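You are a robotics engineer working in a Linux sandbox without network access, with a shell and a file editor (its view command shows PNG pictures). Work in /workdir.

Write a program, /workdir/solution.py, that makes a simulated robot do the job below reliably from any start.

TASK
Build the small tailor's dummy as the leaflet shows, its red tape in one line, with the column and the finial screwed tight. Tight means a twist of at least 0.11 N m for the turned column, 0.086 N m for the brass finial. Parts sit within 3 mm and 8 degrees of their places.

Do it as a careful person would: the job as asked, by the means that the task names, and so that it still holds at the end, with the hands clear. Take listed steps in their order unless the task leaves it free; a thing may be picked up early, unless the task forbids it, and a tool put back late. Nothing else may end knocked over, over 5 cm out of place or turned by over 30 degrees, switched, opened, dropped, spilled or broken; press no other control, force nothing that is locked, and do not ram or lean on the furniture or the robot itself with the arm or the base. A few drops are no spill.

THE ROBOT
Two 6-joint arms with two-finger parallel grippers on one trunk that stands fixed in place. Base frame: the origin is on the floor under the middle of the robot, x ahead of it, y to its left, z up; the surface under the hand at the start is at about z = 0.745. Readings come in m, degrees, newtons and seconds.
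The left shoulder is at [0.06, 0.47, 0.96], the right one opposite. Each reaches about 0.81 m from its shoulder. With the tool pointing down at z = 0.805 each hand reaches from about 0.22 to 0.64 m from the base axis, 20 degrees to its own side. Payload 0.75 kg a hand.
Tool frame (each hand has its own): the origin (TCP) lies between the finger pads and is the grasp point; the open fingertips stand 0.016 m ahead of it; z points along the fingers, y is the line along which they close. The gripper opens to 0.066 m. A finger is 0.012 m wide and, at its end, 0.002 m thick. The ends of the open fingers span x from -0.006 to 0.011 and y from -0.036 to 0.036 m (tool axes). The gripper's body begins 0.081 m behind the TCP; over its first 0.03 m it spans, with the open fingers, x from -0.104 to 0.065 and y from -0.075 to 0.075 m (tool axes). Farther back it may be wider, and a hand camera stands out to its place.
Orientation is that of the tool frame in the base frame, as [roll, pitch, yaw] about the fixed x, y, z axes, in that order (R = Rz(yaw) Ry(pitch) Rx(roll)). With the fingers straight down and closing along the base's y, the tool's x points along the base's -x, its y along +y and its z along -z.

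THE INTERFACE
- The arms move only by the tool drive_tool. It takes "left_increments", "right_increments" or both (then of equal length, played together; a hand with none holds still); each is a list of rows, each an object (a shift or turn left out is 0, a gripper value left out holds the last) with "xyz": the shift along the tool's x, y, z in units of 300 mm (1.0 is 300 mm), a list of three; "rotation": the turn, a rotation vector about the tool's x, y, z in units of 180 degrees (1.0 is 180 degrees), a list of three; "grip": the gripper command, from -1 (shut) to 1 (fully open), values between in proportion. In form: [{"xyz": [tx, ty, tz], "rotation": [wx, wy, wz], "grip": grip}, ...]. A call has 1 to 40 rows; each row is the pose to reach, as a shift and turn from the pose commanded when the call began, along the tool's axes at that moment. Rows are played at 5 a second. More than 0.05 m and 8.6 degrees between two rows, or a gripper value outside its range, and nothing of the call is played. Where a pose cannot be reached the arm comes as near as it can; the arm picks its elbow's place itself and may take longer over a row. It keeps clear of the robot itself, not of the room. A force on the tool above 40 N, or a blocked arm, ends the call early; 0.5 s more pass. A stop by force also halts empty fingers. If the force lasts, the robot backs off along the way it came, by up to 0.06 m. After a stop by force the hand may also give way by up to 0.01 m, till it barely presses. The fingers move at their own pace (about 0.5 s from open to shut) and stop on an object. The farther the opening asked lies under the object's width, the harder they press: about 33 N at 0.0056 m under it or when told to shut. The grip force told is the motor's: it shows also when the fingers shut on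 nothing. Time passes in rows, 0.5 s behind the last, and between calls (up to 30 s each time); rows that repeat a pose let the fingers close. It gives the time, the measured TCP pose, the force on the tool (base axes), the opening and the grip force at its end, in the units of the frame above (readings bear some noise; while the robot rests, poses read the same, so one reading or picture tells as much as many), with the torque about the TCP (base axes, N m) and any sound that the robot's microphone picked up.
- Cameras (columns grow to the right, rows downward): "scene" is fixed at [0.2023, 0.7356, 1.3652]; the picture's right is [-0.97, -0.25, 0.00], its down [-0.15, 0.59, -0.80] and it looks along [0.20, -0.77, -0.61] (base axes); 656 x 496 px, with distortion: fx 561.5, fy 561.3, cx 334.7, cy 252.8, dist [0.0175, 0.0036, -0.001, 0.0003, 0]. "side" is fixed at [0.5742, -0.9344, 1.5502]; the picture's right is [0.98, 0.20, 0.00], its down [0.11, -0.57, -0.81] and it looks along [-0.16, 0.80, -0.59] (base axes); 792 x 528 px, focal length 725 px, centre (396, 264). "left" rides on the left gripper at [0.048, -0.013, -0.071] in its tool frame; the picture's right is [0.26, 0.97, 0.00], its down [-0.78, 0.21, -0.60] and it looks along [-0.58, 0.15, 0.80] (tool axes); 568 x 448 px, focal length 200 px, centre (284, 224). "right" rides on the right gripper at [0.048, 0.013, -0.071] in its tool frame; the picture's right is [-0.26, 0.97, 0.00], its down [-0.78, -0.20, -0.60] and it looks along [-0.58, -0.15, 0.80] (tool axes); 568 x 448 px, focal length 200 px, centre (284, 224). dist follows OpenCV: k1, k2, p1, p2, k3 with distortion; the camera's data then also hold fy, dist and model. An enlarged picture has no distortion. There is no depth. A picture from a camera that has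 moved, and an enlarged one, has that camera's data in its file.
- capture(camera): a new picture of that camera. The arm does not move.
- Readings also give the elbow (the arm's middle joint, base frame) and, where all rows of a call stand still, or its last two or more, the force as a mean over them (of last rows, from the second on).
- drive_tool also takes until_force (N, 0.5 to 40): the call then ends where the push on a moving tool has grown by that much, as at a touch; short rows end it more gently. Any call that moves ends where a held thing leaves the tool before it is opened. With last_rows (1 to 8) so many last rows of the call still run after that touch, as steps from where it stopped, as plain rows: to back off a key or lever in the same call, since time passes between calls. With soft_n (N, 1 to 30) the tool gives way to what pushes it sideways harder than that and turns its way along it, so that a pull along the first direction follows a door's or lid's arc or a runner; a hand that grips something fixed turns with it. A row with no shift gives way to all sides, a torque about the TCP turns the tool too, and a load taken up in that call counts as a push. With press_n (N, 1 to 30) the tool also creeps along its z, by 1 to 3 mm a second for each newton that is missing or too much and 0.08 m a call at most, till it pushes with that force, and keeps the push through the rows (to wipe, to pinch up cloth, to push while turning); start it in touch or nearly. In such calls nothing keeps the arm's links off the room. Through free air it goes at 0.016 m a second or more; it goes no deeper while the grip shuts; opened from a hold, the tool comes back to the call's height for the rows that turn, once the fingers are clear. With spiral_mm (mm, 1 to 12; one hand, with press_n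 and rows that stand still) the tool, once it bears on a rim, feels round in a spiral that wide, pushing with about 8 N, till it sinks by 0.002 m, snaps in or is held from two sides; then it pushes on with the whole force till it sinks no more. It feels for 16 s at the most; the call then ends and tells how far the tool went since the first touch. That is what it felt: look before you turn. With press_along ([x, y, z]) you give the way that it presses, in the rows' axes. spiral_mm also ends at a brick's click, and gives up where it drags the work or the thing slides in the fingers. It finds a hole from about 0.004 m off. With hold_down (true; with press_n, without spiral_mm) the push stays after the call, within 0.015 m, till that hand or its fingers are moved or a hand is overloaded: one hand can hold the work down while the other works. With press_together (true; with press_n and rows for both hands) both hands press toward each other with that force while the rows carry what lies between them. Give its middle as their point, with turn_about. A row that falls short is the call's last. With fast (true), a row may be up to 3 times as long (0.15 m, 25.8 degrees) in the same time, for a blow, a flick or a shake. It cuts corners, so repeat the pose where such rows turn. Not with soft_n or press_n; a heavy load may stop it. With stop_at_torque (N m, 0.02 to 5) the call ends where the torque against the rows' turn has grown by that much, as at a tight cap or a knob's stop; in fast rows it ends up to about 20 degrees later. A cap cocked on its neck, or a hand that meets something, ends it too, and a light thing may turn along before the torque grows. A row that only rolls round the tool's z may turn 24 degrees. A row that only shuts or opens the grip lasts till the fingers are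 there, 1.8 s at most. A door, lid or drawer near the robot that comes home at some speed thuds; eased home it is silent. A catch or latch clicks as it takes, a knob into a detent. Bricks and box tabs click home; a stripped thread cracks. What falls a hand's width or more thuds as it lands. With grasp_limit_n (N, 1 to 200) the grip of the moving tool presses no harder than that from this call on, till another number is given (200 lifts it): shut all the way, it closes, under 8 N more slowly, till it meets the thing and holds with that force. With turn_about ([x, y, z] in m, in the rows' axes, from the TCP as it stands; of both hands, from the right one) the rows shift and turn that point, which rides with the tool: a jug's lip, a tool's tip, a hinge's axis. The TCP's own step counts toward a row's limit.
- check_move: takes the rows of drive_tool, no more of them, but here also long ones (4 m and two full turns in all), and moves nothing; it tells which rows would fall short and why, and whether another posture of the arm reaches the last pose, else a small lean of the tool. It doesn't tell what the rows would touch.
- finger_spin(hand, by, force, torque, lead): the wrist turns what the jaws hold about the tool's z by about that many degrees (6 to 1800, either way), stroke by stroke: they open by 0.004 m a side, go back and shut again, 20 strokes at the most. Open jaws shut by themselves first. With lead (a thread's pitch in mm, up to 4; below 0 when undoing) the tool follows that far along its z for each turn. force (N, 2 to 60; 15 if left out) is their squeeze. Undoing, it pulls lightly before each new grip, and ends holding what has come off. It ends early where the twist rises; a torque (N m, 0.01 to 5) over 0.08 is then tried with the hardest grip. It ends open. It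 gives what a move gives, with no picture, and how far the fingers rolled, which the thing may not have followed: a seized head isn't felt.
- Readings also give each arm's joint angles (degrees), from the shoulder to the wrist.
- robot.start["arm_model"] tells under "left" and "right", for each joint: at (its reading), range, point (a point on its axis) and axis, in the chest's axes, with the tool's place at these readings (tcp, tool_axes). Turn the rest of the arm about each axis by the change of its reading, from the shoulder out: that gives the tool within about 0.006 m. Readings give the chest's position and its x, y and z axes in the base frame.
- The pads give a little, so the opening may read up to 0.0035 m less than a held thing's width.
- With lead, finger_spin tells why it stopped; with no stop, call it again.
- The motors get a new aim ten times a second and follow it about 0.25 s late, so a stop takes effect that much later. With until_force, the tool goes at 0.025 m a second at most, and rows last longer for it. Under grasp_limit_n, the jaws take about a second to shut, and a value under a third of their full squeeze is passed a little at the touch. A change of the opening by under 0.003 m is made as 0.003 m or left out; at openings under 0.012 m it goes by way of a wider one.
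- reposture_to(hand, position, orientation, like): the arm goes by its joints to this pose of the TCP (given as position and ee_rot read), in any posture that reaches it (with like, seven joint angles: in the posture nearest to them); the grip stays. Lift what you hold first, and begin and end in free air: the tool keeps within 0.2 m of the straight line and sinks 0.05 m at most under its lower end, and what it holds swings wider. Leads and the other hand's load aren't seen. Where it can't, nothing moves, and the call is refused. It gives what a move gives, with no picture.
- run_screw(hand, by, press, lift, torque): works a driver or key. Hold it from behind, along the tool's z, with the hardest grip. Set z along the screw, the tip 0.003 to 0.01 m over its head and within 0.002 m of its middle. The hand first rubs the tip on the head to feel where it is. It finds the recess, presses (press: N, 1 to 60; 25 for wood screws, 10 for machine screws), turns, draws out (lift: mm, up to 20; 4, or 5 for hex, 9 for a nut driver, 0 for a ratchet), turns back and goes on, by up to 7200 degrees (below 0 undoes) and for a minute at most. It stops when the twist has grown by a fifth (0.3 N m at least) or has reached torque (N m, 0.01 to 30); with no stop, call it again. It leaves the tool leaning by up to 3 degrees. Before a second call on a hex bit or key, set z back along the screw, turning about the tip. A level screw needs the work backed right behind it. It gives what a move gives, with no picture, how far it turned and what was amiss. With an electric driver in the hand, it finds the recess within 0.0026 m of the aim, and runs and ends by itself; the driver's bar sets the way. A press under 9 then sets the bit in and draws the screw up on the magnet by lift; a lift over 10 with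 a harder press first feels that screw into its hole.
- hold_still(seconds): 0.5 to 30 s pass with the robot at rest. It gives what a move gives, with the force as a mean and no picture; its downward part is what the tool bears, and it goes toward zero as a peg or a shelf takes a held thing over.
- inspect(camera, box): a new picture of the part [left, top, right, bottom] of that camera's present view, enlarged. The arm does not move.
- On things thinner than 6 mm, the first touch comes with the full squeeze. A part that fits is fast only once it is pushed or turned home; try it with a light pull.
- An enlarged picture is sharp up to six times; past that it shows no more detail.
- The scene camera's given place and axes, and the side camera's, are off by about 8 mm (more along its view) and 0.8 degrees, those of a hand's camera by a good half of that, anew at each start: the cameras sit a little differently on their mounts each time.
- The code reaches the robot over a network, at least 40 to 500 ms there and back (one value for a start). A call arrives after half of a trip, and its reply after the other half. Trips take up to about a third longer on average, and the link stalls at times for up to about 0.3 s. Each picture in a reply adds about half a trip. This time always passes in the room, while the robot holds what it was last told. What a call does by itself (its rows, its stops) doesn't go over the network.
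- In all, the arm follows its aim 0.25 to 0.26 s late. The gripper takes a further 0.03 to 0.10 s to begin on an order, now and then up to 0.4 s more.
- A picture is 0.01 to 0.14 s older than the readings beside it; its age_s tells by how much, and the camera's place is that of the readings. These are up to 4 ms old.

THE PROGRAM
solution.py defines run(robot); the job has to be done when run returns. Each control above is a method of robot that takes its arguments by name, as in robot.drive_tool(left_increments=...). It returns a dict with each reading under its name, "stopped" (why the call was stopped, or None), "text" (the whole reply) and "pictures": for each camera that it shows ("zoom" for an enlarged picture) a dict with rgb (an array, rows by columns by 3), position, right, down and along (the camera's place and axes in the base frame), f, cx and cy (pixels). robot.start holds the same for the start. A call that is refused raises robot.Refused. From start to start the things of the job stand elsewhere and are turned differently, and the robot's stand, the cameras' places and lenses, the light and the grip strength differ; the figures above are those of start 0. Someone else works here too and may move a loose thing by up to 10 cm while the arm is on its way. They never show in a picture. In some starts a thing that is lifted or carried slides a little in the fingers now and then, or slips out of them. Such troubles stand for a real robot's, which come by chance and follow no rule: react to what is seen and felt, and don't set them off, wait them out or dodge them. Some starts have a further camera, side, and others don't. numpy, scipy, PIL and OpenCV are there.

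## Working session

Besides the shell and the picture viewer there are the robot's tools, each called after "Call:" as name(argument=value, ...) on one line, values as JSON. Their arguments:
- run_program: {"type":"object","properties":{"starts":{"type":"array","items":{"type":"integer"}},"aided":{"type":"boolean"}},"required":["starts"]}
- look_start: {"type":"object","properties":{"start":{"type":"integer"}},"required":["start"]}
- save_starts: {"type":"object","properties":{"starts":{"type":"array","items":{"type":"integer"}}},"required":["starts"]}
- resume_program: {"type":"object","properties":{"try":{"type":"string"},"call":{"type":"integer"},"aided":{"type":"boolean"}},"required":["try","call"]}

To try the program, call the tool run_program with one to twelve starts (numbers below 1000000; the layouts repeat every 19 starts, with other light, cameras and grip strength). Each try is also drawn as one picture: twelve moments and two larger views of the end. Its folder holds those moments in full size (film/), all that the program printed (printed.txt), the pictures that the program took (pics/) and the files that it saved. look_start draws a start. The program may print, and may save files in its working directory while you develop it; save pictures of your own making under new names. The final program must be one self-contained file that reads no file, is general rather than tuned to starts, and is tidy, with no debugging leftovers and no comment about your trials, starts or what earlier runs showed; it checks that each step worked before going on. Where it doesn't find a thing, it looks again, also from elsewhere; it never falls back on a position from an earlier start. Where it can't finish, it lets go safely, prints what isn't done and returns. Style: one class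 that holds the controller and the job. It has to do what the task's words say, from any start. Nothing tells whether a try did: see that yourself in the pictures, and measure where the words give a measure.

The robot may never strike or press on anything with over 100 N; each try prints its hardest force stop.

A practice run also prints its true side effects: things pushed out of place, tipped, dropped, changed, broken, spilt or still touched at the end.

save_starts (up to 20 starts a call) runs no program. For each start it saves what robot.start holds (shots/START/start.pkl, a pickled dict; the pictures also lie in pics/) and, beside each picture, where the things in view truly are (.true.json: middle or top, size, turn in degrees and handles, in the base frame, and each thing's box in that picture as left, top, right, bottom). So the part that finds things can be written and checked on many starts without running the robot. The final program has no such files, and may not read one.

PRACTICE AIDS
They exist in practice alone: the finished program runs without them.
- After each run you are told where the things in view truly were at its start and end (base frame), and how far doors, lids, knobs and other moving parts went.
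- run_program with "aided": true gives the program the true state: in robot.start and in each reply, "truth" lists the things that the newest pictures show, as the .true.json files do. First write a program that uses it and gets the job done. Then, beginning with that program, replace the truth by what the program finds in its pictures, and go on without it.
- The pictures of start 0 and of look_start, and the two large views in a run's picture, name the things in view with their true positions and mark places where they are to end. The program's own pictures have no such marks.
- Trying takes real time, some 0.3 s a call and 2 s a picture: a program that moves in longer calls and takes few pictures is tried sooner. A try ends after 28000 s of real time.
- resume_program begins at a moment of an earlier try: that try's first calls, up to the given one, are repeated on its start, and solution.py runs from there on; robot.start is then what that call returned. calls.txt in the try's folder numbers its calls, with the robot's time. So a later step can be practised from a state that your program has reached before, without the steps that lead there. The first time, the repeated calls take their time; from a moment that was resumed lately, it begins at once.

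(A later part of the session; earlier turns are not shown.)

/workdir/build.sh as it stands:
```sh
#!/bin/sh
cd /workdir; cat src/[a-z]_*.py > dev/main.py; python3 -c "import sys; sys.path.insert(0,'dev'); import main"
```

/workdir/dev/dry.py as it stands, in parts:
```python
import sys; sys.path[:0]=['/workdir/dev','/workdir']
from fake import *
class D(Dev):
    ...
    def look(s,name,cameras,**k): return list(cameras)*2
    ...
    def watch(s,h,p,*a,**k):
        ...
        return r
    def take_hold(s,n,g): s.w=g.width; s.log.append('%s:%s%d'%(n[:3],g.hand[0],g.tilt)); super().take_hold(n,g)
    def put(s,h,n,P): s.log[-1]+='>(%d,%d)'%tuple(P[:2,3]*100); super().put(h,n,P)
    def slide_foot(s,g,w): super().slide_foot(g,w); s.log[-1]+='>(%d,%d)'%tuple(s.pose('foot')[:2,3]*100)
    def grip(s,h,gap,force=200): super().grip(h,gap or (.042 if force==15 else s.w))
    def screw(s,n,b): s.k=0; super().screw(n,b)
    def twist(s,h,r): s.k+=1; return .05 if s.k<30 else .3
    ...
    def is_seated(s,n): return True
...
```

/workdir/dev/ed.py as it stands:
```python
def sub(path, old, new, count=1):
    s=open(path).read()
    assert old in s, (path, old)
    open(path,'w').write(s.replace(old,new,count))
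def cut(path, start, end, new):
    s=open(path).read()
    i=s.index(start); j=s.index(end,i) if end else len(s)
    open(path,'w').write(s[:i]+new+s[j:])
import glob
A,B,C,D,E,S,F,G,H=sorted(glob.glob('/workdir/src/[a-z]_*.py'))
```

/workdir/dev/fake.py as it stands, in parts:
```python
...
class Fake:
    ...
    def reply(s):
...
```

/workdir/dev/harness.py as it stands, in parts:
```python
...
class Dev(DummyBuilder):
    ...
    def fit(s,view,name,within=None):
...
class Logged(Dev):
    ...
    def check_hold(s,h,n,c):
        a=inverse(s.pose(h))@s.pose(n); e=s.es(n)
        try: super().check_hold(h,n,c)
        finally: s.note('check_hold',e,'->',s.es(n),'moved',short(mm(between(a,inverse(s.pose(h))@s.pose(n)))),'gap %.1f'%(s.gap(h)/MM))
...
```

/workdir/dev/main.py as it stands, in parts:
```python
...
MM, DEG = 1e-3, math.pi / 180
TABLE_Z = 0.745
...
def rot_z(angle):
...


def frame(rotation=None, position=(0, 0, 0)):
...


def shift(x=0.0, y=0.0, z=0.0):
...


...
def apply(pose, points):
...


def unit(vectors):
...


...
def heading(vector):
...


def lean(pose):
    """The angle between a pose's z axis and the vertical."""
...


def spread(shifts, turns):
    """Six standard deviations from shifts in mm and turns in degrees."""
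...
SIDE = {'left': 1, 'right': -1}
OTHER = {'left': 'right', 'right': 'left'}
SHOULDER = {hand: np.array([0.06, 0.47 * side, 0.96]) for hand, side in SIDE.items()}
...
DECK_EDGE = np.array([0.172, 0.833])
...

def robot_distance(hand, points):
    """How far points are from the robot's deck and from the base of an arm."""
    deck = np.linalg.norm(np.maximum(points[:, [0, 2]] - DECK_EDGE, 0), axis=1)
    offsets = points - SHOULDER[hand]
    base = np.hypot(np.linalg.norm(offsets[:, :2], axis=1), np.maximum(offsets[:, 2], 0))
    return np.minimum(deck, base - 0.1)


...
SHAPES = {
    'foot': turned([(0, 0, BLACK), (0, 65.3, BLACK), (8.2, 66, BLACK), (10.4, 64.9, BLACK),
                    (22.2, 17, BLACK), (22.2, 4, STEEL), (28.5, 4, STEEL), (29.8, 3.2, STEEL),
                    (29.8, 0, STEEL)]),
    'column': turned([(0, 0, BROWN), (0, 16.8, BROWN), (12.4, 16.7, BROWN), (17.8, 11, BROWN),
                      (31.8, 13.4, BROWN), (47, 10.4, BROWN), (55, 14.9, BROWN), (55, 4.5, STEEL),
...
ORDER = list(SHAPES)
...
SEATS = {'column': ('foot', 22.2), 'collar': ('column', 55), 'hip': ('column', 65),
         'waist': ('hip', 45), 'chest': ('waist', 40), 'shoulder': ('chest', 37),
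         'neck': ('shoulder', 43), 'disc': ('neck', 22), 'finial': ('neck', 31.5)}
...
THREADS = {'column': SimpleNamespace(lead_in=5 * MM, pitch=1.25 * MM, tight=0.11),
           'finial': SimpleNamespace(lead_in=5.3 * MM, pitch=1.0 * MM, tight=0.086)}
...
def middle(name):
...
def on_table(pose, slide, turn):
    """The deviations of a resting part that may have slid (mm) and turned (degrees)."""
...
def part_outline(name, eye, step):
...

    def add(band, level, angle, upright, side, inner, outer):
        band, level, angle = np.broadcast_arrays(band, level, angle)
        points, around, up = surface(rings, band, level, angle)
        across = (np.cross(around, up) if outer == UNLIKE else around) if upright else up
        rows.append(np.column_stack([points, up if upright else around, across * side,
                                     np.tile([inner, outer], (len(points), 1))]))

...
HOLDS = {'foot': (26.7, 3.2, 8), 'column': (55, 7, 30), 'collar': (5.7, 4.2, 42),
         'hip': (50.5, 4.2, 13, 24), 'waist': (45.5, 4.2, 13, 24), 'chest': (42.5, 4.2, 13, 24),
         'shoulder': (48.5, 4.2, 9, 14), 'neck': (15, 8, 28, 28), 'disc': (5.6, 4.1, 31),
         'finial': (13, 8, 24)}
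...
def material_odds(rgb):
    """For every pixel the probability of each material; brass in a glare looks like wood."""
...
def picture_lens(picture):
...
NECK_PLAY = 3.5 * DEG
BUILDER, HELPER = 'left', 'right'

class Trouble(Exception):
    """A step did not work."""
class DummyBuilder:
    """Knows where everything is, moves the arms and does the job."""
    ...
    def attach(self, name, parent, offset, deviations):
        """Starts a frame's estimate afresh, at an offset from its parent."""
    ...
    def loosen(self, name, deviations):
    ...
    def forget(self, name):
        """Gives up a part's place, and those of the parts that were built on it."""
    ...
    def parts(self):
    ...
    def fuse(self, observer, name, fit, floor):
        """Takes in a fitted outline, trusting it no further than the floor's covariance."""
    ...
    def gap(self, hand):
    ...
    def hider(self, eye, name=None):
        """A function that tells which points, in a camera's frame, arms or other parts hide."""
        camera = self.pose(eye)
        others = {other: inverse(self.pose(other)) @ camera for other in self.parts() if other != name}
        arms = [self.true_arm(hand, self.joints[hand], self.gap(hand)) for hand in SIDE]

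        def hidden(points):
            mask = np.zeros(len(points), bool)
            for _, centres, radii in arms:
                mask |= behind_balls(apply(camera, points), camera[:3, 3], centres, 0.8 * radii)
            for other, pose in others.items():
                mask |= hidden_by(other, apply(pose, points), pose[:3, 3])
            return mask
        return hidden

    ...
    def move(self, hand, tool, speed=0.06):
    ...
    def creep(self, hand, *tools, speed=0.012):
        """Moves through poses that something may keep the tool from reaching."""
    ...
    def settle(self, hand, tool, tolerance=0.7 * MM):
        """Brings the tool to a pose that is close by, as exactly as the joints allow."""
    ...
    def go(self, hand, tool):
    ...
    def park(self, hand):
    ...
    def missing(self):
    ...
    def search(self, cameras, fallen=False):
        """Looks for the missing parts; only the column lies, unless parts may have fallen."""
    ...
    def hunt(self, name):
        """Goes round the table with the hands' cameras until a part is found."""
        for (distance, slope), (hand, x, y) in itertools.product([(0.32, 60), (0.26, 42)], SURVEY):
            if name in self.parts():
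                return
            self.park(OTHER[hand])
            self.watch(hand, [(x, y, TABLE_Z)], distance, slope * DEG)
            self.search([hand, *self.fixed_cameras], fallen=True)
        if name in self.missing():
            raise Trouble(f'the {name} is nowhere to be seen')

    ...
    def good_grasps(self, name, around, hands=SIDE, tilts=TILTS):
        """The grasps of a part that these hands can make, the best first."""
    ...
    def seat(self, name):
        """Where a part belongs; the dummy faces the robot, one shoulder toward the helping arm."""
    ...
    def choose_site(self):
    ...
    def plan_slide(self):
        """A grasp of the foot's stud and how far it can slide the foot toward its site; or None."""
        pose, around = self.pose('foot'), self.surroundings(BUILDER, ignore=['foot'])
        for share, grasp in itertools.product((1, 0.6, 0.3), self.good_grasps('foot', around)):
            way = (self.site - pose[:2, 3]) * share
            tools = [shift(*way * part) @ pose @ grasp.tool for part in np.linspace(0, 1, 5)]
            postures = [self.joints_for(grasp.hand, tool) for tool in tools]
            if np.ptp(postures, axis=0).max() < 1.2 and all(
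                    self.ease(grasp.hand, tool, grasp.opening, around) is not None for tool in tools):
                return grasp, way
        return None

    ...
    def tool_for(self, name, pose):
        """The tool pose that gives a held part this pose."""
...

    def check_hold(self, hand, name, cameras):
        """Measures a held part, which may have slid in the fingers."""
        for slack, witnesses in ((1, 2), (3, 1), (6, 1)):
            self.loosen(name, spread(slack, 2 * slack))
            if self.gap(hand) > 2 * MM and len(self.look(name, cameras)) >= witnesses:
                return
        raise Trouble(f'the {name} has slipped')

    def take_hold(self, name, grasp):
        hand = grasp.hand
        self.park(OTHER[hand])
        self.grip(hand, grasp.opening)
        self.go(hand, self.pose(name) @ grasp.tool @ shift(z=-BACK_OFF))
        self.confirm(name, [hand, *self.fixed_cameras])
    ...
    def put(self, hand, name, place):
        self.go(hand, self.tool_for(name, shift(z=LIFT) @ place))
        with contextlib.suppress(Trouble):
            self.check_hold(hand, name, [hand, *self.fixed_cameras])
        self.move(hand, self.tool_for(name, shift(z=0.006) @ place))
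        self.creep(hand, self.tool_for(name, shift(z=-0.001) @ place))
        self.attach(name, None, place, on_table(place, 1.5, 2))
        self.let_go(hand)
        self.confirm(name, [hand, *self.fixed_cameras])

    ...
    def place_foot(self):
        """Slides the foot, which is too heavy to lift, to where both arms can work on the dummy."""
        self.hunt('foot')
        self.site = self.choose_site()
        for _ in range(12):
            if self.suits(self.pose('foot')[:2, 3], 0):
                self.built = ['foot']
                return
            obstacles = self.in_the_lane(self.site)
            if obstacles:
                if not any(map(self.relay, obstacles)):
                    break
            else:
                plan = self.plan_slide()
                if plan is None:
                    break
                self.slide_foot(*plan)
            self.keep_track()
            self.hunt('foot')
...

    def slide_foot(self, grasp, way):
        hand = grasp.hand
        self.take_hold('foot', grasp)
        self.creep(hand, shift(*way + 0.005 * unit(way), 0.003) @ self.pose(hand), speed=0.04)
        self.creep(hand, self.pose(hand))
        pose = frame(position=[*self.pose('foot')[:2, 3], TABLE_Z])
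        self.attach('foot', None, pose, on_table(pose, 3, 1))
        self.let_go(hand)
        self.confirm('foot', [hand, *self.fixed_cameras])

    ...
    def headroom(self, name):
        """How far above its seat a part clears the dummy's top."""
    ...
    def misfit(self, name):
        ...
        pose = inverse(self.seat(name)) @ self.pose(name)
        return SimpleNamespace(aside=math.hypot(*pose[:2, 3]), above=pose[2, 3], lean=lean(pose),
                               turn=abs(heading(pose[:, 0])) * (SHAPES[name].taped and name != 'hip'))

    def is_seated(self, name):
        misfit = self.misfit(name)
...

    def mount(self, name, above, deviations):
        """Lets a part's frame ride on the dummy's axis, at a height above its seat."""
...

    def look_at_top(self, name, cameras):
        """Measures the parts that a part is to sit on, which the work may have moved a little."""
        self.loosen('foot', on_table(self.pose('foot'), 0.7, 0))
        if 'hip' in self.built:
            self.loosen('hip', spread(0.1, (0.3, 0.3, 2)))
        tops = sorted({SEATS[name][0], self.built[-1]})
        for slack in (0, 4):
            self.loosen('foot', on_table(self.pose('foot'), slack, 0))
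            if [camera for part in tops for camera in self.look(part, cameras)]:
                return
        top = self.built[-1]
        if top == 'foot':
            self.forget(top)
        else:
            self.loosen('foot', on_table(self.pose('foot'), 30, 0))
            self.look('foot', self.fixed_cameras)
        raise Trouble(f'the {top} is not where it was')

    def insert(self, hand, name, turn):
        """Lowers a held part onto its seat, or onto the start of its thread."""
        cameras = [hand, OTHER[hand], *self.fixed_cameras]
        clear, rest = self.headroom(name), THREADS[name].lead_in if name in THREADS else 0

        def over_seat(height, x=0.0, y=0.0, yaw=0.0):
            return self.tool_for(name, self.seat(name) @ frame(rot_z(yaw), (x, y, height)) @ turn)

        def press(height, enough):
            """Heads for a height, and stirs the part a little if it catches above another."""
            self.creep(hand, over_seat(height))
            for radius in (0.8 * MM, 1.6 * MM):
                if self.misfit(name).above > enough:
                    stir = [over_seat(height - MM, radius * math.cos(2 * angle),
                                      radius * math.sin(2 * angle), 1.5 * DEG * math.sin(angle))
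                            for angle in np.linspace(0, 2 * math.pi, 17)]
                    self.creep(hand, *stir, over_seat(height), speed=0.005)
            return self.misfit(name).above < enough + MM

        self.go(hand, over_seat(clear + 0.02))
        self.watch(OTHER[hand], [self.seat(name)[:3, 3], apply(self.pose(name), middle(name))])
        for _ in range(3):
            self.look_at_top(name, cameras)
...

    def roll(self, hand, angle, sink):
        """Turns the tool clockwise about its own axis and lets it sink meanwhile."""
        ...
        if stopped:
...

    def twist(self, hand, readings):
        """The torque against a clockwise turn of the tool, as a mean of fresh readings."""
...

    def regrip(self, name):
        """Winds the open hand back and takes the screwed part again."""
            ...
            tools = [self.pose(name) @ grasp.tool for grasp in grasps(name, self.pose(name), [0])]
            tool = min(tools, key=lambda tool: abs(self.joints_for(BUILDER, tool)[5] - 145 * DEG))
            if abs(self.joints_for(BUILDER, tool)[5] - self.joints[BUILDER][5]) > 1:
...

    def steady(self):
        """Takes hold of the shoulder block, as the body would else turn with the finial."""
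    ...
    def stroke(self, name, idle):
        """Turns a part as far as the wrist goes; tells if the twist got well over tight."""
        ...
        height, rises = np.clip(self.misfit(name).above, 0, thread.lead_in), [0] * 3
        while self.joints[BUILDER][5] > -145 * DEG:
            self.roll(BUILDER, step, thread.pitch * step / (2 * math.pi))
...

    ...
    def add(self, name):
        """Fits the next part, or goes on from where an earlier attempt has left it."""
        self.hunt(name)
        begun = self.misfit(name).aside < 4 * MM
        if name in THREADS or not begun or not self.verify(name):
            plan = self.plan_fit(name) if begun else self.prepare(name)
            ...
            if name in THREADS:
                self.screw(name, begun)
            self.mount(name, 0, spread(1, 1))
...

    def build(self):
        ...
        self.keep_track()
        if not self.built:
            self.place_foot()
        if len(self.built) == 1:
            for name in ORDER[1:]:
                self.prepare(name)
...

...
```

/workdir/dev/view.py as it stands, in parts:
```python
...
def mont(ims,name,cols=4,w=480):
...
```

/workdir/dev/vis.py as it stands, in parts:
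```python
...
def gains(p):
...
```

```bash
cd /workdir; cat > /tmp/e2.py <<'EOF'
import sys; sys.path.insert(0,'/workdir/dev')
from ed import *
# deck as an occluder
sub(A,'''def robot_distance(hand, points):''','''def behind_deck(points, eye):
    """Which points the robot's deck hides from an eye above it."""
    rays, depth = eye - points, DECK_EDGE[1] - points[:, 2]
    crossing = points[:, 0] + rays[:, 0] * depth / np.maximum(rays[:, 2], 1e-3)
    return (depth > 0) & (rays[:, 2] > depth) & (crossing < DECK_EDGE[0])


def robot_distance(hand, points):''')
sub(C,'''            mask = np.zeros(len(points), bool)
''','''            mask = behind_deck(apply(camera, points), camera[:3, 3])
''')
sub(C,'arms or other parts hide."""','the robot or other parts hide."""')
# holding
cut(G,'    def check_hold(','    def take_hold(','''    def check_hold(self, hand, name, cameras):
        """Measures a held part, which may have slid in the fingers; tells if it was seen."""
        if self.gap(hand) < 2 * MM:
            raise Trouble(f'the {name} has slipped out of the fingers')
        witnesses = []
        for slack, enough in ((1, 2), (3, 1), (6, 1)):
            self.loosen(name, spread(slack, 2 * slack))
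            witnesses += self.look(name, cameras)
            if len(witnesses) >= enough:
                return True
        return False

''')
sub(G,'''        with contextlib.suppress(Trouble):
            self.check_hold(hand, name, [hand, *self.fixed_cameras])
''','''        self.check_hold(hand, name, [hand, *self.fixed_cameras])
''')
sub(G,'''        self.creep(hand, shift(*way + 0.005 * unit(way), 0.003) @ self.pose(hand), speed=0.04)
        self.creep(hand, self.pose(hand))
        pose = frame(position=[*self.pose('foot')[:2, 3], TABLE_Z])
        self.attach('foot', None, pose, on_table(pose, 3, 1))
''','''        with contextlib.suppress(Trouble):
            self.creep(hand, shift(*way + 0.008 * unit(way), 0.001) @ self.pose(hand), speed=0.025)
        self.creep(hand, self.pose(hand))
        pose = frame(position=[*self.pose('foot')[:2, 3], TABLE_Z])
        self.attach('foot', None, pose, on_table(pose, 6, 1))
''')
sub(G,'''    def slide_foot(self, grasp, way):
''','''    def slide_foot(self, grasp, way):
        """Drags the foot by its stud, as far as the arm manages, and sees where it has got to."""
''')
sub(F,'''        for share, grasp in itertools.product((1, 0.6, 0.3), self.good_grasps('foot', around)):
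''','''        along = np.append(unit(self.site - pose[:2, 3]), 0)

        def rating(grasp):
            """The jaws should close along the way, and the arm's soft first joint bear little."""
            lever = np.cross(pose[:3, 3] - SHOULDER[grasp.hand], along)[2]
            return grasp.rating + 0.6 * abs(along @ (pose @ grasp.tool)[:3, 1]) - 2.5 * abs(lever)

        choice = sorted(self.good_grasps('foot', around), key=rating, reverse=True)
        for share, grasp in itertools.product((1, 0.6, 0.3), choice):
''')
sub(H,'''        return SimpleNamespace(aside=math.hypot(*pose[:2, 3]), above=pose[2, 3], lean=lean(pose),
                               turn=abs(heading(pose[:, 0])) * (SHAPES[name].taped and name != 'hip'))
''','''        turn = abs(heading(pose[:, 0])) if SHAPES[name].taped and name != 'hip' else 0
        return SimpleNamespace(offset=pose[:2, 3], aside=math.hypot(*pose[:2, 3]),
                               above=pose[2, 3], lean=lean(pose), turn=turn)
''')
cut(H,'    def look_at_top(','    def roll(','''    def look_at_top(self, name, cameras):
        """Measures what a part is to sit on, which may have been moved; tells if it was seen."""
        def top_is_seen():
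            return any([self.look(part, cameras) for part in sorted({SEATS[name][0], self.built[-1]})])

        self.loosen('foot', on_table(self.pose('foot'), 0.7, 0))
        if 'hip' in self.built:
            self.loosen('hip', spread(0.1, (0.3, 0.3, 2)))
        if top_is_seen():
            return True
        for slack in (4, 30):
            self.loosen('foot', on_table(self.pose('foot'), slack, 0))
            if self.look('foot', cameras):
                break
        return top_is_seen()

    def insert(self, hand, name, turn):
        """Lowers a held part onto its seat, or starts it on its thread."""
        cameras = [hand, OTHER[hand], *self.fixed_cameras]
        top, place, clear = self.built[-1], self.seat(name)[:3, 3], self.headroom(name)

        def over_seat(height, offset=(0, 0), yaw=0):
            return self.tool_for(name, self.seat(name) @ frame(rot_z(yaw), (*offset, height)) @ turn)

        def press(height, enough):
            """Heads for a height; a part that catches above another is centred and stirred."""
            self.creep(hand, over_seat(height))
            aim, angles = np.zeros(2), np.linspace(0, 4 * math.pi, 17)
            spiral = np.column_stack([np.cos(angles), np.sin(angles)]) * np.sin(angles / 4)[:, None] ** 0.5
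            for radius in (0.8 * MM, 1.2 * MM, 1.8 * MM):
                misfit = self.misfit(name)
                if misfit.above < enough:
                    return True
                aim = np.clip(aim - 0.8 * misfit.offset, -3 * MM, 3 * MM)
                self.creep(hand, *[over_seat(height, aim + radius * step, 1.5 * DEG * math.sin(angle / 2))
                                   for step, angle in zip(spiral, angles)], speed=0.005)
            return self.misfit(name).above < enough

        self.go(hand, over_seat(clear + 0.02))
        self.watch(OTHER[hand], [place, apply(self.pose(name), middle(name))])
        for _ in range(4):
            if not self.look_at_top(name, cameras):
                self.forget(top)
            if top in self.missing() or math.dist(place, self.seat(name)[:3, 3]) > 0.015:
                raise Trouble(f'the {top} is not where it was')
            seen = self.check_hold(hand, name, cameras)
            self.move(hand, over_seat(clear + 0.008), 0.03)
            if not (self.check_hold(hand, name, cameras) or seen):
                raise Trouble(f'the {name} cannot be made out in the fingers')
            self.settle(hand, over_seat(clear + 0.005), 0.6 * MM)
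            self.settle(hand, over_seat(clear + 0.002), 0.6 * MM)
            if name in THREADS:
                press(THREADS[name].lead_in - 0.003, THREADS[name].lead_in + 0.0012)
                if self.start_thread(name, cameras):
                    return
            elif press(clear - 0.005, clear - 0.0025) and press(-0.003, 0.002):
                return
            rise = clear + 0.008 - self.misfit(name).above
            self.creep(hand, shift(z=rise) @ self.pose(hand), speed=0.03)
        raise Trouble(f'the {name} does not go on')

''')
sub(H,'''    def twist(self''','''    def start_thread(self, name, cameras):
        """Turns a held part as far as the wrist goes; tells if that drew it on, else turns it back."""
        thread, angle = THREADS[name], self.joints[BUILDER][5] + STROKE
        sink = thread.pitch * angle / (2 * math.pi)
        self.roll(BUILDER, angle, sink)
        self.loosen(name, spread(0.7, 1.5))
        self.look(name, cameras)
        misfit = self.misfit(name)
        if abs(misfit.above + sink - thread.lead_in) < 1.6 * MM and misfit.aside < 2.8 * MM:
            self.taken_from = None
            return True
        self.roll(BUILDER, -angle, -sink)
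        return False

    def twist(self''')
sub(H,'''[5] - 145 * DEG))''','''[5] - STROKE))''')
sub(H,'''[5] > -145 * DEG:''','''[5] > -STROKE:''')
sub(C,'''BUILDER, HELPER =''','''# How far the wrist rolls to either side in screwing.
STROKE = 145 * DEG
BUILDER, HELPER =''')
cut(H,'    def screw(','    def add(','''    def screw(self, name):
        """Screws a part tight that has been started on its thread."""
        idle = [0.05, 0.05]
        self.mount(name, np.clip(self.misfit(name).above, 0, THREADS[name].lead_in), spread(0.5, 0.5))
        for count in range(14):
            self.grip(BUILDER, HOLDS[name][2] * MM + 0.016)
            if name == 'finial' and count == 0:
                self.steady()
            self.regrip(name)
            if self.stroke(name, idle):
                break
        else:
            raise Trouble(f'the {name} does not get tight')
        if name == 'finial':
            self.roll(BUILDER, -NECK_PLAY, 0)

    def verify(self, name):
        """Measures a part that was fitted; tells if it sits right."""
        cameras = [*SIDE, *self.fixed_cameras]
        self.look_at_top(name, cameras)
        for slack in (1, 4, 8):
            self.loosen(name, spread(slack, 1.5 * slack))
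            if self.look(name, cameras):
                return self.is_seated(name)
        self.forget(name)
        raise Trouble(f'the {name} did not stay on')

''')
sub(H,'self.screw(name, begun)','self.screw(name)')
sub(H,'''        if not self.built:
            self.place_foot()
        if len(self.built) == 1:
            for name''','''        if len(self.built) < 2:
            self.place_foot()
            for name''')
# hunting on the dummy
sub(S,'''        """Goes round the table with the hands' cameras until a part is found."""
''','''        """Goes to the dummy and round the table with the hands' cameras until a part is found."""
        for hand in SIDE if self.built and name == ORDER[len(self.built)] else ():
            if name in self.missing():
                self.park(OTHER[hand])
                self.watch(hand, [apply(self.seat(name), middle(name))])
                self.search([hand], fallen=True)
''')
EOF
python3 /tmp/e2.py && ./build.sh; cat dev/dry.py; cat dev/fake.py | head -80
```

```text
import sys; sys.path[:0]=['/workdir/dev','/workdir']
from fake import *
class D(Dev):
    verbose=False
    def look(s,name,cameras,**k): return list(cameras)*2
    def note(s,*a): pass
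    def keep_track(s): pass
    def survey(s):
        for n in SHAPES: s.seed(n)
        t=s.robot.r.things.get('leaflet',dict(yaw=-90,centre=[.74,.08]))
        s.leaflet=apply(frame(rot_z((t['yaw']+90)*DEG),[*t['centre'][:2],TABLE_Z])@shift(x=-.0965),BOARD)
        if s.robot.truth['column']['tilt']>45: s.attach('column',None,frame(s.pose('column')[:3,:3],s.pose('column')[:3,3]),spread(1,1))
        s.log=[]; s.surveyed=True
        for h in SIDE: s.reposture(h,s.joints[h])
        for h,x,y in SURVEY:
            s.park(OTHER[h])
            if not s.watch(h,[(x,y,TABLE_Z)],.32,60*DEG): s.log.append('NOWATCH%s'%((h,x,y),))
    def watch(s,h,p,*a,**k):
        r=super().watch(h,p,*a,**k)
        if not r: s.log.append('NOWATCH')
        return r
    def take_hold(s,n,g): s.w=g.width; s.log.append('%s:%s%d'%(n[:3],g.hand[0],g.tilt)); super().take_hold(n,g)
    def put(s,h,n,P): s.log[-1]+='>(%d,%d)'%tuple(P[:2,3]*100); super().put(h,n,P)
    def slide_foot(s,g,w): super().slide_foot(g,w); s.log[-1]+='>(%d,%d)'%tuple(s.pose('foot')[:2,3]*100)
    def grip(s,h,gap,force=200): super().grip(h,gap or (.042 if force==15 else s.w))
    def screw(s,n,b): s.k=0; super().screw(n,b)
    def twist(s,h,r): s.k+=1; return .05 if s.k<30 else .3
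    def build(s):
        try: super().build()
        except Trouble as e: raise RuntimeError(str(e)) from e
    def is_seated(s,n): return True
    def misfit(s,n):
        m=super().misfit(n); m.aside*=m.aside>.01; return m
for n in map(int,sys.argv[1:]):
    t=time.time(); b=D(Fake(n))
    try: b.run()
    except Exception as e: print('EXC',repr(e),' < '.join('%s:%d'%(f.name,f.lineno) for f in traceback.extract_tb(e.__traceback__)[::-1][:5]))
    print(n,'%.0fs sim %.0f'%(time.time()-t,b.reply['t']),' '.join(b.log),flush=True)
"""Kinematic stand-in for the robot: no pictures, no contact."""
from harness import *
import json,glob,copy
def layout(s):
    th={}
    for f in glob.glob(f'/workdir/shots/{s}/pics/*.true.json'):
        for t in json.load(open(f))['things']: th[t['name']]=t
    return th
class Fake:
    class Refused(Exception): pass
    def __init__(s,n,things=None):
        s.start=pickle.load(open(f'/workdir/shots/{n}/start.pkl','rb')); s.things=things or layout(n); s.start['truth']=list(s.things.values())
        s.q={h:np.radians(np.array(s.start[h+'_joint angles'])[[0,1,3,4,5,6]]) for h in SIDE}; s.cmd={h:forward(h,s.q[h]) for h in SIDE}; s.gap={h:.066 for h in SIDE}; s.t=0; s.dir={h:np.zeros(6) for h in SIDE}
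    def reply(s):
        r={'stopped':None,'text':'','t':s.t}
        for h in SIDE:
            M=forward(h,s.q[h]); r[h+'_position']=M[:3,3].tolist(); r[h+'_ee_rot']=Rotation.from_matrix(M[:3,:3]).as_euler('xyz',degrees=True).tolist()
            r[h+'_finger_gap']=s.gap[h]; r[h+'_ft_force']=[0,0,0]; r[h+'_mean force']=[0,0,0]; r[h+'_ft_torque']=[0,0,0]; r[h+'_grip_force']=0
        return r
    def goto(s,h,M):
        c=solve_arm(h,M); lo=c+joint_lag(h,c,1); hi=c+joint_lag(h,c,-1); s.q[h]=np.clip(s.q[h],lo,hi)
    def drive_tool(s,**k):
        for h in SIDE:
            rows=k.get(h+'_increments')
            if rows is None: continue
            assert 1<=len(rows)<=40
            C=prev=s.cmd[h]
            for row in rows:
                M=C@from_vector(np.r_[np.array(row.get('xyz',[0,0,0]))*.3,np.array(row.get('rotation',[0,0,0]))*np.pi]); w=between(prev,M); prev=M
                if np.linalg.norm(w[:3])>.05 or (np.linalg.norm(w[3:])>8.6*DEG and (np.linalg.norm(w[3:5])>1e-3 or abs(w[5])>24*DEG)): raise s.Refused('row too long %s'%mm(w))
                s.goto(h,M); s.t+=.2
                if 'grip' in row: s.gap[h]=.033*(row['grip']+1)
            s.cmd[h]=prev
        s.t+=.5; return s.reply()
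    def reposture_to(s,hand,position,orientation,like=None):
        s.cmd[hand]=frame(Rotation.from_euler('xyz',orientation,degrees=True).as_matrix(),position); s.goto(hand,s.cmd[hand]); s.t+=1; return s.reply()
    def hold_still(s,seconds): s.t+=seconds; return s.reply()
    def capture(s,camera): return s.reply()
class Blind:
    def look(s,name,cameras,**k): return list(cameras)
    def look_at_fingers(s,h): return True
    def snap(s,*a): pass
    def finish(s): pass
```

```bash
cd /workdir; cat > /tmp/e3.py <<'EOF'
import sys; sys.path.insert(0,'/workdir/dev')
from ed import *
sub(H,'''            self.settle(hand, over_seat(clear + 0.005), 0.6 * MM)
''','''            self.move(hand, over_seat(clear + 0.005), 0.03)
''')
sub(H,'''        begun = self.misfit(name).aside < 4 * MM
''','''        begun = self.is_on_dummy(name)
''')
sub(H,'''    def is_seated(self''','''    def is_on_dummy(self, name):
        return name in self.parts() and self.misfit(name).aside < 4 * MM

    def is_seated(self''')
sub(H,'''        if len(self.built) < 2:
''','''        if not self.built or len(self.built) == 1 and not self.is_on_dummy('column'):
''')
sub(G,'''        self.hunt('foot')
        self.site = self.choose_site()
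''','''        self.built = []
        self.hunt('foot')
        self.site = self.choose_site()
''')
p='/workdir/dev/dry.py'
sub(p,"def screw(s,n,b): s.k=0; super().screw(n,b)","def screw(s,n): s.k=0; super().screw(n)\n    def start_thread(s,n,c): s.roll(BUILDER,s.joints[BUILDER][5]+STROKE,0); return True\n    def plan_slide(s):\n        r=super().plan_slide()\n        if r: s.log.append('[y%.1f]'%abs((s.pose('foot')@r[0].tool)[:2,1]@unit(r[1])))\n        return r")
p='/workdir/dev/harness.py'
sub(p,"        try: super().check_hold(h,n,c)","        try: return super().check_hold(h,n,c)")
EOF
python3 /tmp/e3.py && ./build.sh; cd /tmp; (python3 /workdir/dev/dry.py 0 1 2 3 4 5 6 7 8 9 > d1.txt 2>&1 &  python3 /workdir/dev/dry.py 10 11 12 13 14 15 16 17 18 > d2.txt 2>&1; wait); cat d1.txt d2.txt | grep -v 'is built' | cut -c1-250
```

```text
0 7s sim 658 col:r30>(25,0) nec:r-30>(45,8) fin:l-15>(45,16) col:l0 col:l-15 hip:l15 wai:l0 che:r-30 sho:l0 nec:l15 dis:l0 fin:l0
1 6s sim 695 [y0.8] foo:l-15>(33,12) col:r-30>(27,2) hip:l42>(43,34) col:l0 col:l0 hip:l0 wai:l0 che:r-42 sho:l-15 nec:l0 dis:l-30 fin:l0
2 6s sim 672 [y1.0] foo:l0>(37,16) col:r30>(31,4) nec:r-15>(27,10) col:l0 col:l0 hip:r-42 wai:l0 che:l-30 sho:l0 nec:l0 dis:l15 fin:l0
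3 9s sim 723 col:l-15>(32,1) col:l0>(30,0) col:l-54>(31,4) nec:r-42>(43,12) col:l0 col:l0 hip:l-15 wai:l0 che:l-30 sho:l0 nec:l0 dis:l15 fin:l0
4 7s sim 738 col:l0>(27,16) fin:l0>(35,6) [y0.7] foo:l-30>(39,18) col:r-30>(27,4) hip:r-15>(45,4) che:r0>(37,-1) col:l0 col:l0 hip:l-15 wai:l0 che:l-15 sho:l0 nec:l0 dis:l0 fin:l0
5 5s sim 599 col:l-30>(37,32) col:l0 col:l-15 hip:r-30 wai:l0 che:l-15 sho:l0 nec:l0 dis:l0 fin:l0
6 6s sim 698 [y1.0] foo:l0>(35,14) col:r-42>(27,2) hip:r0>(37,-1) fin:l0>(25,20) col:l0 col:l0 hip:l15 wai:l0 che:r-42 sho:l0 nec:r-42 dis:l0 fin:l0
7 7s sim 748 col:l0>(33,27) [y0.6] foo:l-30>(37,16) col:l42>(49,22) che:r-15>(25,2) nec:l0>(25,12) fin:l30>(37,56) col:l0 col:l0 hip:r-42 wai:l0 che:l0 sho:l0 nec:l0 dis:l0 fin:l0
8 5s sim 631 col:l30>(47,18) col:l0 col:l0 hip:l-30 wai:l0 che:l0 sho:l0 nec:l0 dis:l30 fin:l0
9 6s sim 658 col:l15>(23,12) col:l30>(25,12) col:l0 col:l0 hip:l-30 wai:l0 che:l-15 sho:l0 nec:l30 dis:l0 fin:l0
10 7s sim 710 col:l0>(35,30) fin:l0>(49,26) [y0.6] foo:l-30>(39,18) col:l-30>(27,20) che:r0>(25,8) col:l0 col:l0 hip:l0 wai:l0 che:l0 sho:l0 nec:l0 dis:l0 fin:l0
11 5s sim 667 [y1.0] foo:l0>(33,21) col:l30>(51,26) fin:l0>(31,6) col:l0 col:l0 hip:l0 wai:l0 che:l-30 sho:l0 nec:l-30 dis:l-15 fin:l0
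12 6s sim 671 col:l-30>(41,12) hip:r0>(25,2) col:l0 col:l0 hip:l0 wai:l0 che:l15 sho:l0 nec:l0 dis:l-15 fin:l0
13 10s sim 678 col:r-30>(27,-5) col:l0>(24,-3) col:l-30>(25,2) col:l0 col:l0 hip:r-42 wai:l0 che:l0 sho:l0 nec:l15 dis:l0 fin:l0
14 6s sim 684 col:r-30>(25,2) dis:l0>(27,22) [y1.0] foo:r-30>(33,12) col:l0 col:l0 hip:r-30 wai:l0 che:r-30 sho:l-15 nec:l-30 dis:l0 fin:l0
15 11s sim 692 [y1.0] foo:l0>(30,22) col:l0>(40,38) col:l-42>(41,40) fin:l0>(47,18) col:l0 col:l0 hip:l42 wai:l0 che:l0 sho:l0 nec:l0 dis:l15 fin:l0
16 6s sim 690 col:l0>(39,10) [y1.0] foo:l0>(33,21) col:l30>(45,16) che:l-54>(49,26) col:l0 col:l0 hip:l0 wai:l0 che:l0 sho:l-15 nec:l30 dis:l0 fin:l0
17 5s sim 642 col:l30>(45,16) nec:l-30>(49,22) fin:l-15>(43,34) col:l0 col:l-15 hip:r-30 wai:l0 che:r-30 sho:l-15 nec:l0 dis:l0 fin:l0
18 5s sim 649 [y1.0] foo:l0>(35,20) col:r-42>(31,4) col:l0 col:l0 hip:l-30 wai:l0 che:l0 sho:l0 nec:l0 dis:l30 fin:l0
```

```bash
cd /workdir; for r in 029_start3 030_start5 030_start7 030_start8 030_start11 030_start13 030_start14; do echo $r $(grep -E 'fit [1-4] ' runs/$r/log.txt | awk '{print $5,$8,$10,$12";"}'); done; for r in 030_start5 030_start11 030_start13 030_start8; do echo $r; grep -B8 -e 'added column' -e 'added finial' runs/$r/log.txt >/dev/null; grep -e twist -e 'added column' -e 'added finial' runs/$r/log.txt | grep -B9 added | awk '{printf "%s ", ($3=="twist"? $4":"$5 : "|\n")}'; done; python3 - <<'EOF'
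import re,collections
for r in ('030_start5','030_start11','030_start13'):
    c=collections.Counter()
    for l in open('/workdir/runs/%s/log.txt'%r):
        if ' fit ' in l:
            w=l.split(); cam,n=w[4],w[5]
            ok=w[6]!='None' and int(w[7])>=22 and float(w[9])>=.55 and float(w[11])<=30
            c[(n,cam,ok)]+=1
    print(r,' '.join('%s[%s]'%(n[:4],' '.join('%s%d/%d'%(cam[:2],c[n,cam,True],c[n,cam,True]+c[n,cam,False]) for cam in ('left','right','scene','side'))) for n in 'foot column collar hip waist chest shoulder neck disc finial'.split()))
EOF
```

```text
029_start3 left 69 0.96 5.0; left 70 0.99 0.4; right 72 1.00 2.2; right 69 0.96 0.1;
030_start5 left 71 0.99 3.8; left 68 0.99 0.2; right 71 0.99 2.9; right 72 1.00 0.1;
030_start7 left 48 0.67 0.4; left 20 0.28 1.1; right 70 0.97 2.5; right 41 0.57 0.5;
030_start8 left 63 0.88 4.4; left 52 0.72 1.4; right 71 0.99 0.3; right 72 1.00 0.1;
030_start11 left 68 0.94 0.2; left 70 0.97 0.2; right 72 1.00 2.4; right 69 0.96 0.3;
030_start13 left 71 0.99 0.8; left 70 0.99 0.6; right 69 0.96 0.4; right 68 0.94 0.3;
030_start14 left 71 0.99 1.8; left 49 0.68 0.7; right 65 0.90 0.9; right 43 0.60 0.1;
030_start5
4:0.132 1:0.200 4:0.190 1:0.230 4:0.210 1:0.210 4:0.198 1:0.270 4:0.260 |
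 |
 1:0.059 1:0.109 4:0.125 1:0.170 4:0.167 1:0.200 4:0.175 1:0.249 4:0.212 |
 030_start11
4:0.178 1:0.204 4:0.153 1:0.228 4:0.231 1:0.204 4:0.208 1:0.321 4:0.278 |
 |
 4:0.129 1:0.174 4:0.143 1:0.179 4:0.152 1:0.171 4:0.164 1:0.219 4:0.189 |
 030_start13
4:0.148 1:0.185 4:0.201 1:0.195 4:0.200 1:0.245 4:0.217 1:0.255 4:0.221 |
 030_start8
1:0.056 1:0.176 4:0.114 1:0.167 4:0.099 1:0.186 4:0.171 1:0.280 4:0.252 |
 030_start5 foot[le3/3 ri4/5 sc4/4 si3/3] colu[le14/23 ri6/7 sc20/22 si17/20] coll[le8/8 ri3/5 sc8/9 si7/8] hip[le5/5 ri10/10 sc9/13 si6/6] wais[le8/10 ri6/6 sc12/12 si9/9] ches[le6/6 ri8/8 sc11/12 si9/11] shou[le9/9 ri5/7 sc11/14 si9/11] neck[le8/12 ri6/7 sc6/13 si11/12] disc[le10/10 ri5/5 sc5/10 si9/9] fini[le13/13 ri4/4 sc5/15 si13/14]
030_start11 foot[le9/11 ri2/2 sc10/12 si8/10] colu[le14/19 ri6/8 sc21/21 si18/20] coll[le8/8 ri2/5 sc6/10 si5/9] hip[le7/9 ri6/7 sc12/12 si9/9] wais[le9/9 ri5/5 sc11/12 si9/9] ches[le6/6 ri11/11 sc17/17 si14/14] shou[le21/21 ri13/13 sc24/29 si22/22] neck[le6/8 ri9/9 sc8/9 si10/11] disc[le12/12 ri4/9 sc8/12 si7/11] fini[le13/18 ri6/6 sc15/20 si8/18]
030_start13 foot[le3/3 ri3/3 sc8/8 si7/7] colu[le10/14 ri20/26 sc31/36 si17/29] coll[le10/10 ri2/4 sc6/10 si6/9] hip[le5/6 ri11/11 sc10/10 si10/10] wais[le9/9 ri7/7 sc13/14 si11/11] ches[le7/7 ri8/8 sc11/12 si9/9] shou[le9/9 ri5/5 sc11/12 si9/9] neck[le7/18 ri7/15 sc7/16 si7/15] disc[le8/16 ri4/13 sc9/17 si8/16] fini[le30/38 ri3/3 sc29/48 si22/46]
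```

```bash
cd /workdir; cat dev/dbg.py dev/view.py; ls runs/030_start7/pics | head -12; grep -A8 -E '^(2|3|4|5) ' runs/030_start7/texts.txt | grep -E '^[0-9]|gap' | head
```

```text
import sys; sys.argv=sys.argv[:1]; sys.path.insert(0,'/workdir/dev')
from dry import *
def why(b,hand,tool,gap,around):
    ps=np.array([b.joints_for(hand,p) for p in (tool,tool@shift(z=-BACK_OFF),shift(z=LIFT)@tool)])
    return np.round(ps[0]/DEG).astype(int),[int(in_range(p)) for p in ps],[round(b.clearance(hand,p,gap,around,False)/MM) for p in ps],round(np.ptp(ps,axis=0).max(),2)
def show(n,name,hands=('left',),tilts=TILTS):
    b=D(Fake(n))
    try: b.run()
    except Exception as e: pass
    P=b.pose(name); print(n,name,P[:3,3],round(heading(P[:,2 if not upright(P) else 0])/DEG),{k:tuple(np.round(b.pose(k)[:2,3]*100).astype(int).tolist()) for k in b.parts()})
    around=b.surroundings('left',ignore=[name])
    for h in hands:
        for g in grasps(name,P,tilts):
            w=why(b,h,P@g.tool,g.opening,around)
            if sum(w[1])>=1: print('  ',h,g.tilt,*w)
    return b
import numpy as np, cv2
def mont(ims,name,cols=4,w=480):
    h=int(round(w*ims[0].shape[0]/ims[0].shape[1]))
    ims=[cv2.resize(i,(w,h),interpolation=cv2.INTER_AREA) for i in ims]
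    while len(ims)%cols: ims.append(ims[0]*0)
    cv2.imwrite('/workdir/v/'+name+'.png',np.vstack([np.hstack(ims[i:i+cols]) for i in range(0,len(ims),cols)])[...,::-1])
000_left.json
000_left.png
000_right.json
000_right.png
000_scene.json
000_scene.png
000_side.json
000_side.png
003_zoom.json
003_zoom.png
005_zoom.json
005_zoom.png
2 drive_tool {'left_increments': 3, 'grasp_limit_n': 200}
left_finger_gap: 0.0203
3 inspect {'camera': 'left', 'box': [142, 112, 426, 336]}
2.00 times; it has an f, cx and cy of its own
4 drive_tool {'left_increments': 3, 'grasp_limit_n': 200}
left_finger_gap: 0.0659
5 inspect {'camera': 'left', 'box': [142, 112, 426, 336]}
2.00 times; it has an f, cx and cy of its own
6 reposture_to {'hand': 'right', 'position': [0.3381347154685318, -0.10051365552666537, 1.0278760550581545], 'orientation': [179.6168674577236, -0.02542713232650155, -179.78844983686113], 'like': [52.92004183135506, 20.565950876209016, 0.0, 67.95027557901523, 0.25241106938160424, 91.19435921292511, 52.71447530321369]}
left_finger_gap: 0.0659
```

```bash
cd /workdir; cat > /tmp/f1.py <<'EOF'
import sys; sys.path.insert(0,'/workdir/dev')
from fake import *
from view import mont
def load(run,name):
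    p=json.load(open(f'/workdir/runs/{run}/pics/{name}.json')); p['rgb']=cv2.imread(f'/workdir/runs/{run}/pics/{name}.png')[...,::-1].copy(); return p
ims=[]
for run,n in (('030_start7',7),('030_start14',14)):
    b=Dev(Fake(n)); b.note=lambda *a:None
    print(b.gains)
    for hand,gap,name in (('left',.0203,'003_zoom'),('left',.0659,'005_zoom'),('right',.0659,'010_zoom')):
        p=load(run,name); b.reply=dict(b.reply); b.reply[hand+'_finger_gap']=gap
        v=SimpleNamespace(camera=hand,eye=hand+' camera',image=cv2.GaussianBlur(p['rgb'].astype(np.float32),(0,0),.7)*b.gains[hand],lens=picture_lens(p),odds=None)
        f=DummyBuilder.fit(b,v,hand); print(f.count,f.share)
        im=np.clip(v.image*1.6,0,255).astype(np.uint8).copy()
        for u,g in zip(f.pixels,f.good): cv2.circle(im,(int(round(u[0])),int(round(u[1]))),1,(0,255,255) if g else (255,0,255),-1)
        ims.append(im); o=material_odds(v.image); ims.append((np.dstack([o[...,BLACK],o[...,CLOTH],o[...,STEEL]])*255).astype(np.uint8))
        if f.share>=.55: b.fuse(v.eye,hand,f,f.floor)
mont(ims,'a',4,420)
EOF
cd /tmp; python3 /tmp/f1.py
```

```text
{'scene': array([0.97, 0.96, 0.94], dtype=float32), 'right': array([0.99, 0.96, 0.93], dtype=float32), 'left': array([0.92, 0.92, 0.91], dtype=float32), 'side': array([1.01, 1.01, 1.  ], dtype=float32)}
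48 0.6666666666666666
20 0.2777777777777778Traceback (most recent call last):
  File "/tmp/f1.py", line 11, in <module>
    p=load(run,name); b.reply=dict(b.reply); b.reply[hand+'_finger_gap']=gap
  File "/tmp/f1.py", line 5, in load
    p=json.load(open(f'/workdir/runs/{run}/pics/{name}.json')); p['rgb']=cv2.imread(f'/workdir/runs/{run}/pics/{name}.png')[...,::-1].copy(); return p
                ~~~~^^^^^^^^^^^^^^^^^^^^^^^^^^^^^^^^^^^^^^^^^
FileNotFoundError: [Errno 2] No such file or directory: '/workdir/runs/030_start7/pics/010_zoom.json'
```

View /workdir/v/a.png

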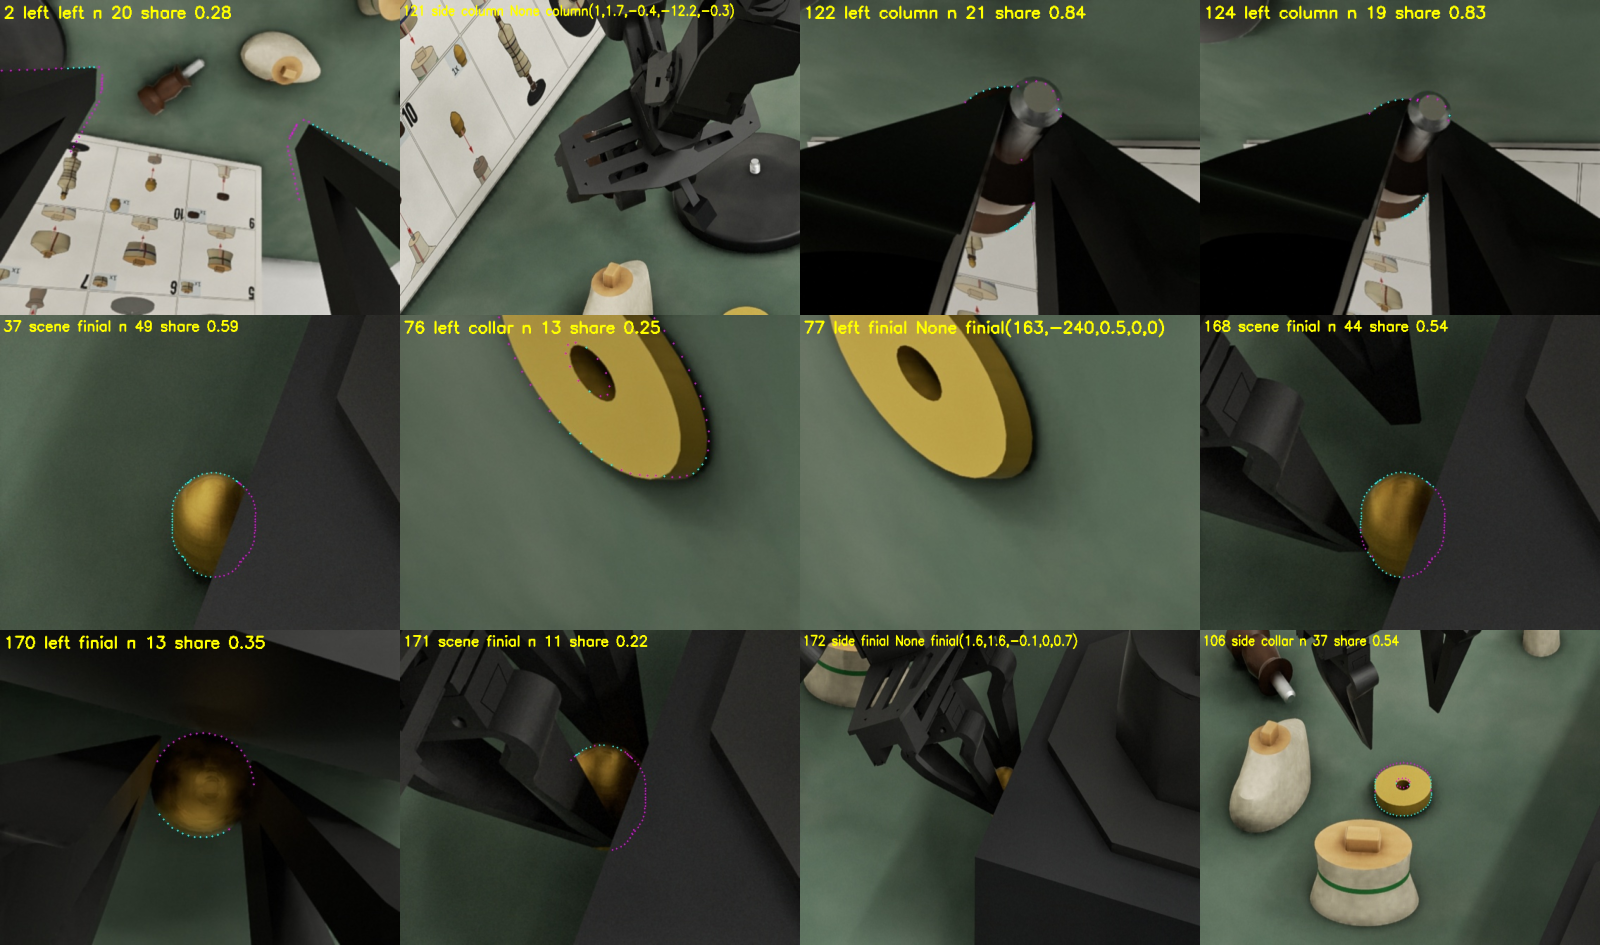

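```bash
cd /workdir; ls runs/030_start7/pics/*zoom.png | head -5;ls runs/030_start14/pics/*zoom.png | head -5; sed -i "s/'010_zoom'/sorted(glob.glob(f'\/workdir\/runs\/{run}\/pics\/*zoom.png'))[3][-12:-4]/" /tmp/f1.py; cd /tmp; python3 /tmp/f1.py
```

```text
runs/030_start7/pics/003_zoom.png
runs/030_start7/pics/005_zoom.png
runs/030_start7/pics/009_zoom.png
runs/030_start7/pics/011_zoom.png
runs/030_start7/pics/013_zoom.png
runs/030_start14/pics/003_zoom.png
runs/030_start14/pics/005_zoom.png
runs/030_start14/pics/009_zoom.png
runs/030_start14/pics/011_zoom.png
runs/030_start14/pics/012_zoom.png
{'scene': array([0.97, 0.96, 0.94], dtype=float32), 'right': array([0.99, 0.96, 0.93], dtype=float32), 'left': array([0.92, 0.92, 0.91], dtype=float32), 'side': array([1.01, 1.01, 1.  ], dtype=float32)}
48 0.6666666666666666
20 0.2777777777777778
34 0.4722222222222222
{'scene': array([1.12, 1.09, 1.06], dtype=float32), 'right': array([1.14, 1.08, 1.06], dtype=float32), 'left': array([1.15, 1.08, 1.06], dtype=float32), 'side': array([1.3 , 1.24, 1.2 ], dtype=float32)}
71 0.9861111111111112
48 0.6666666666666666
43 0.5972222222222222
```

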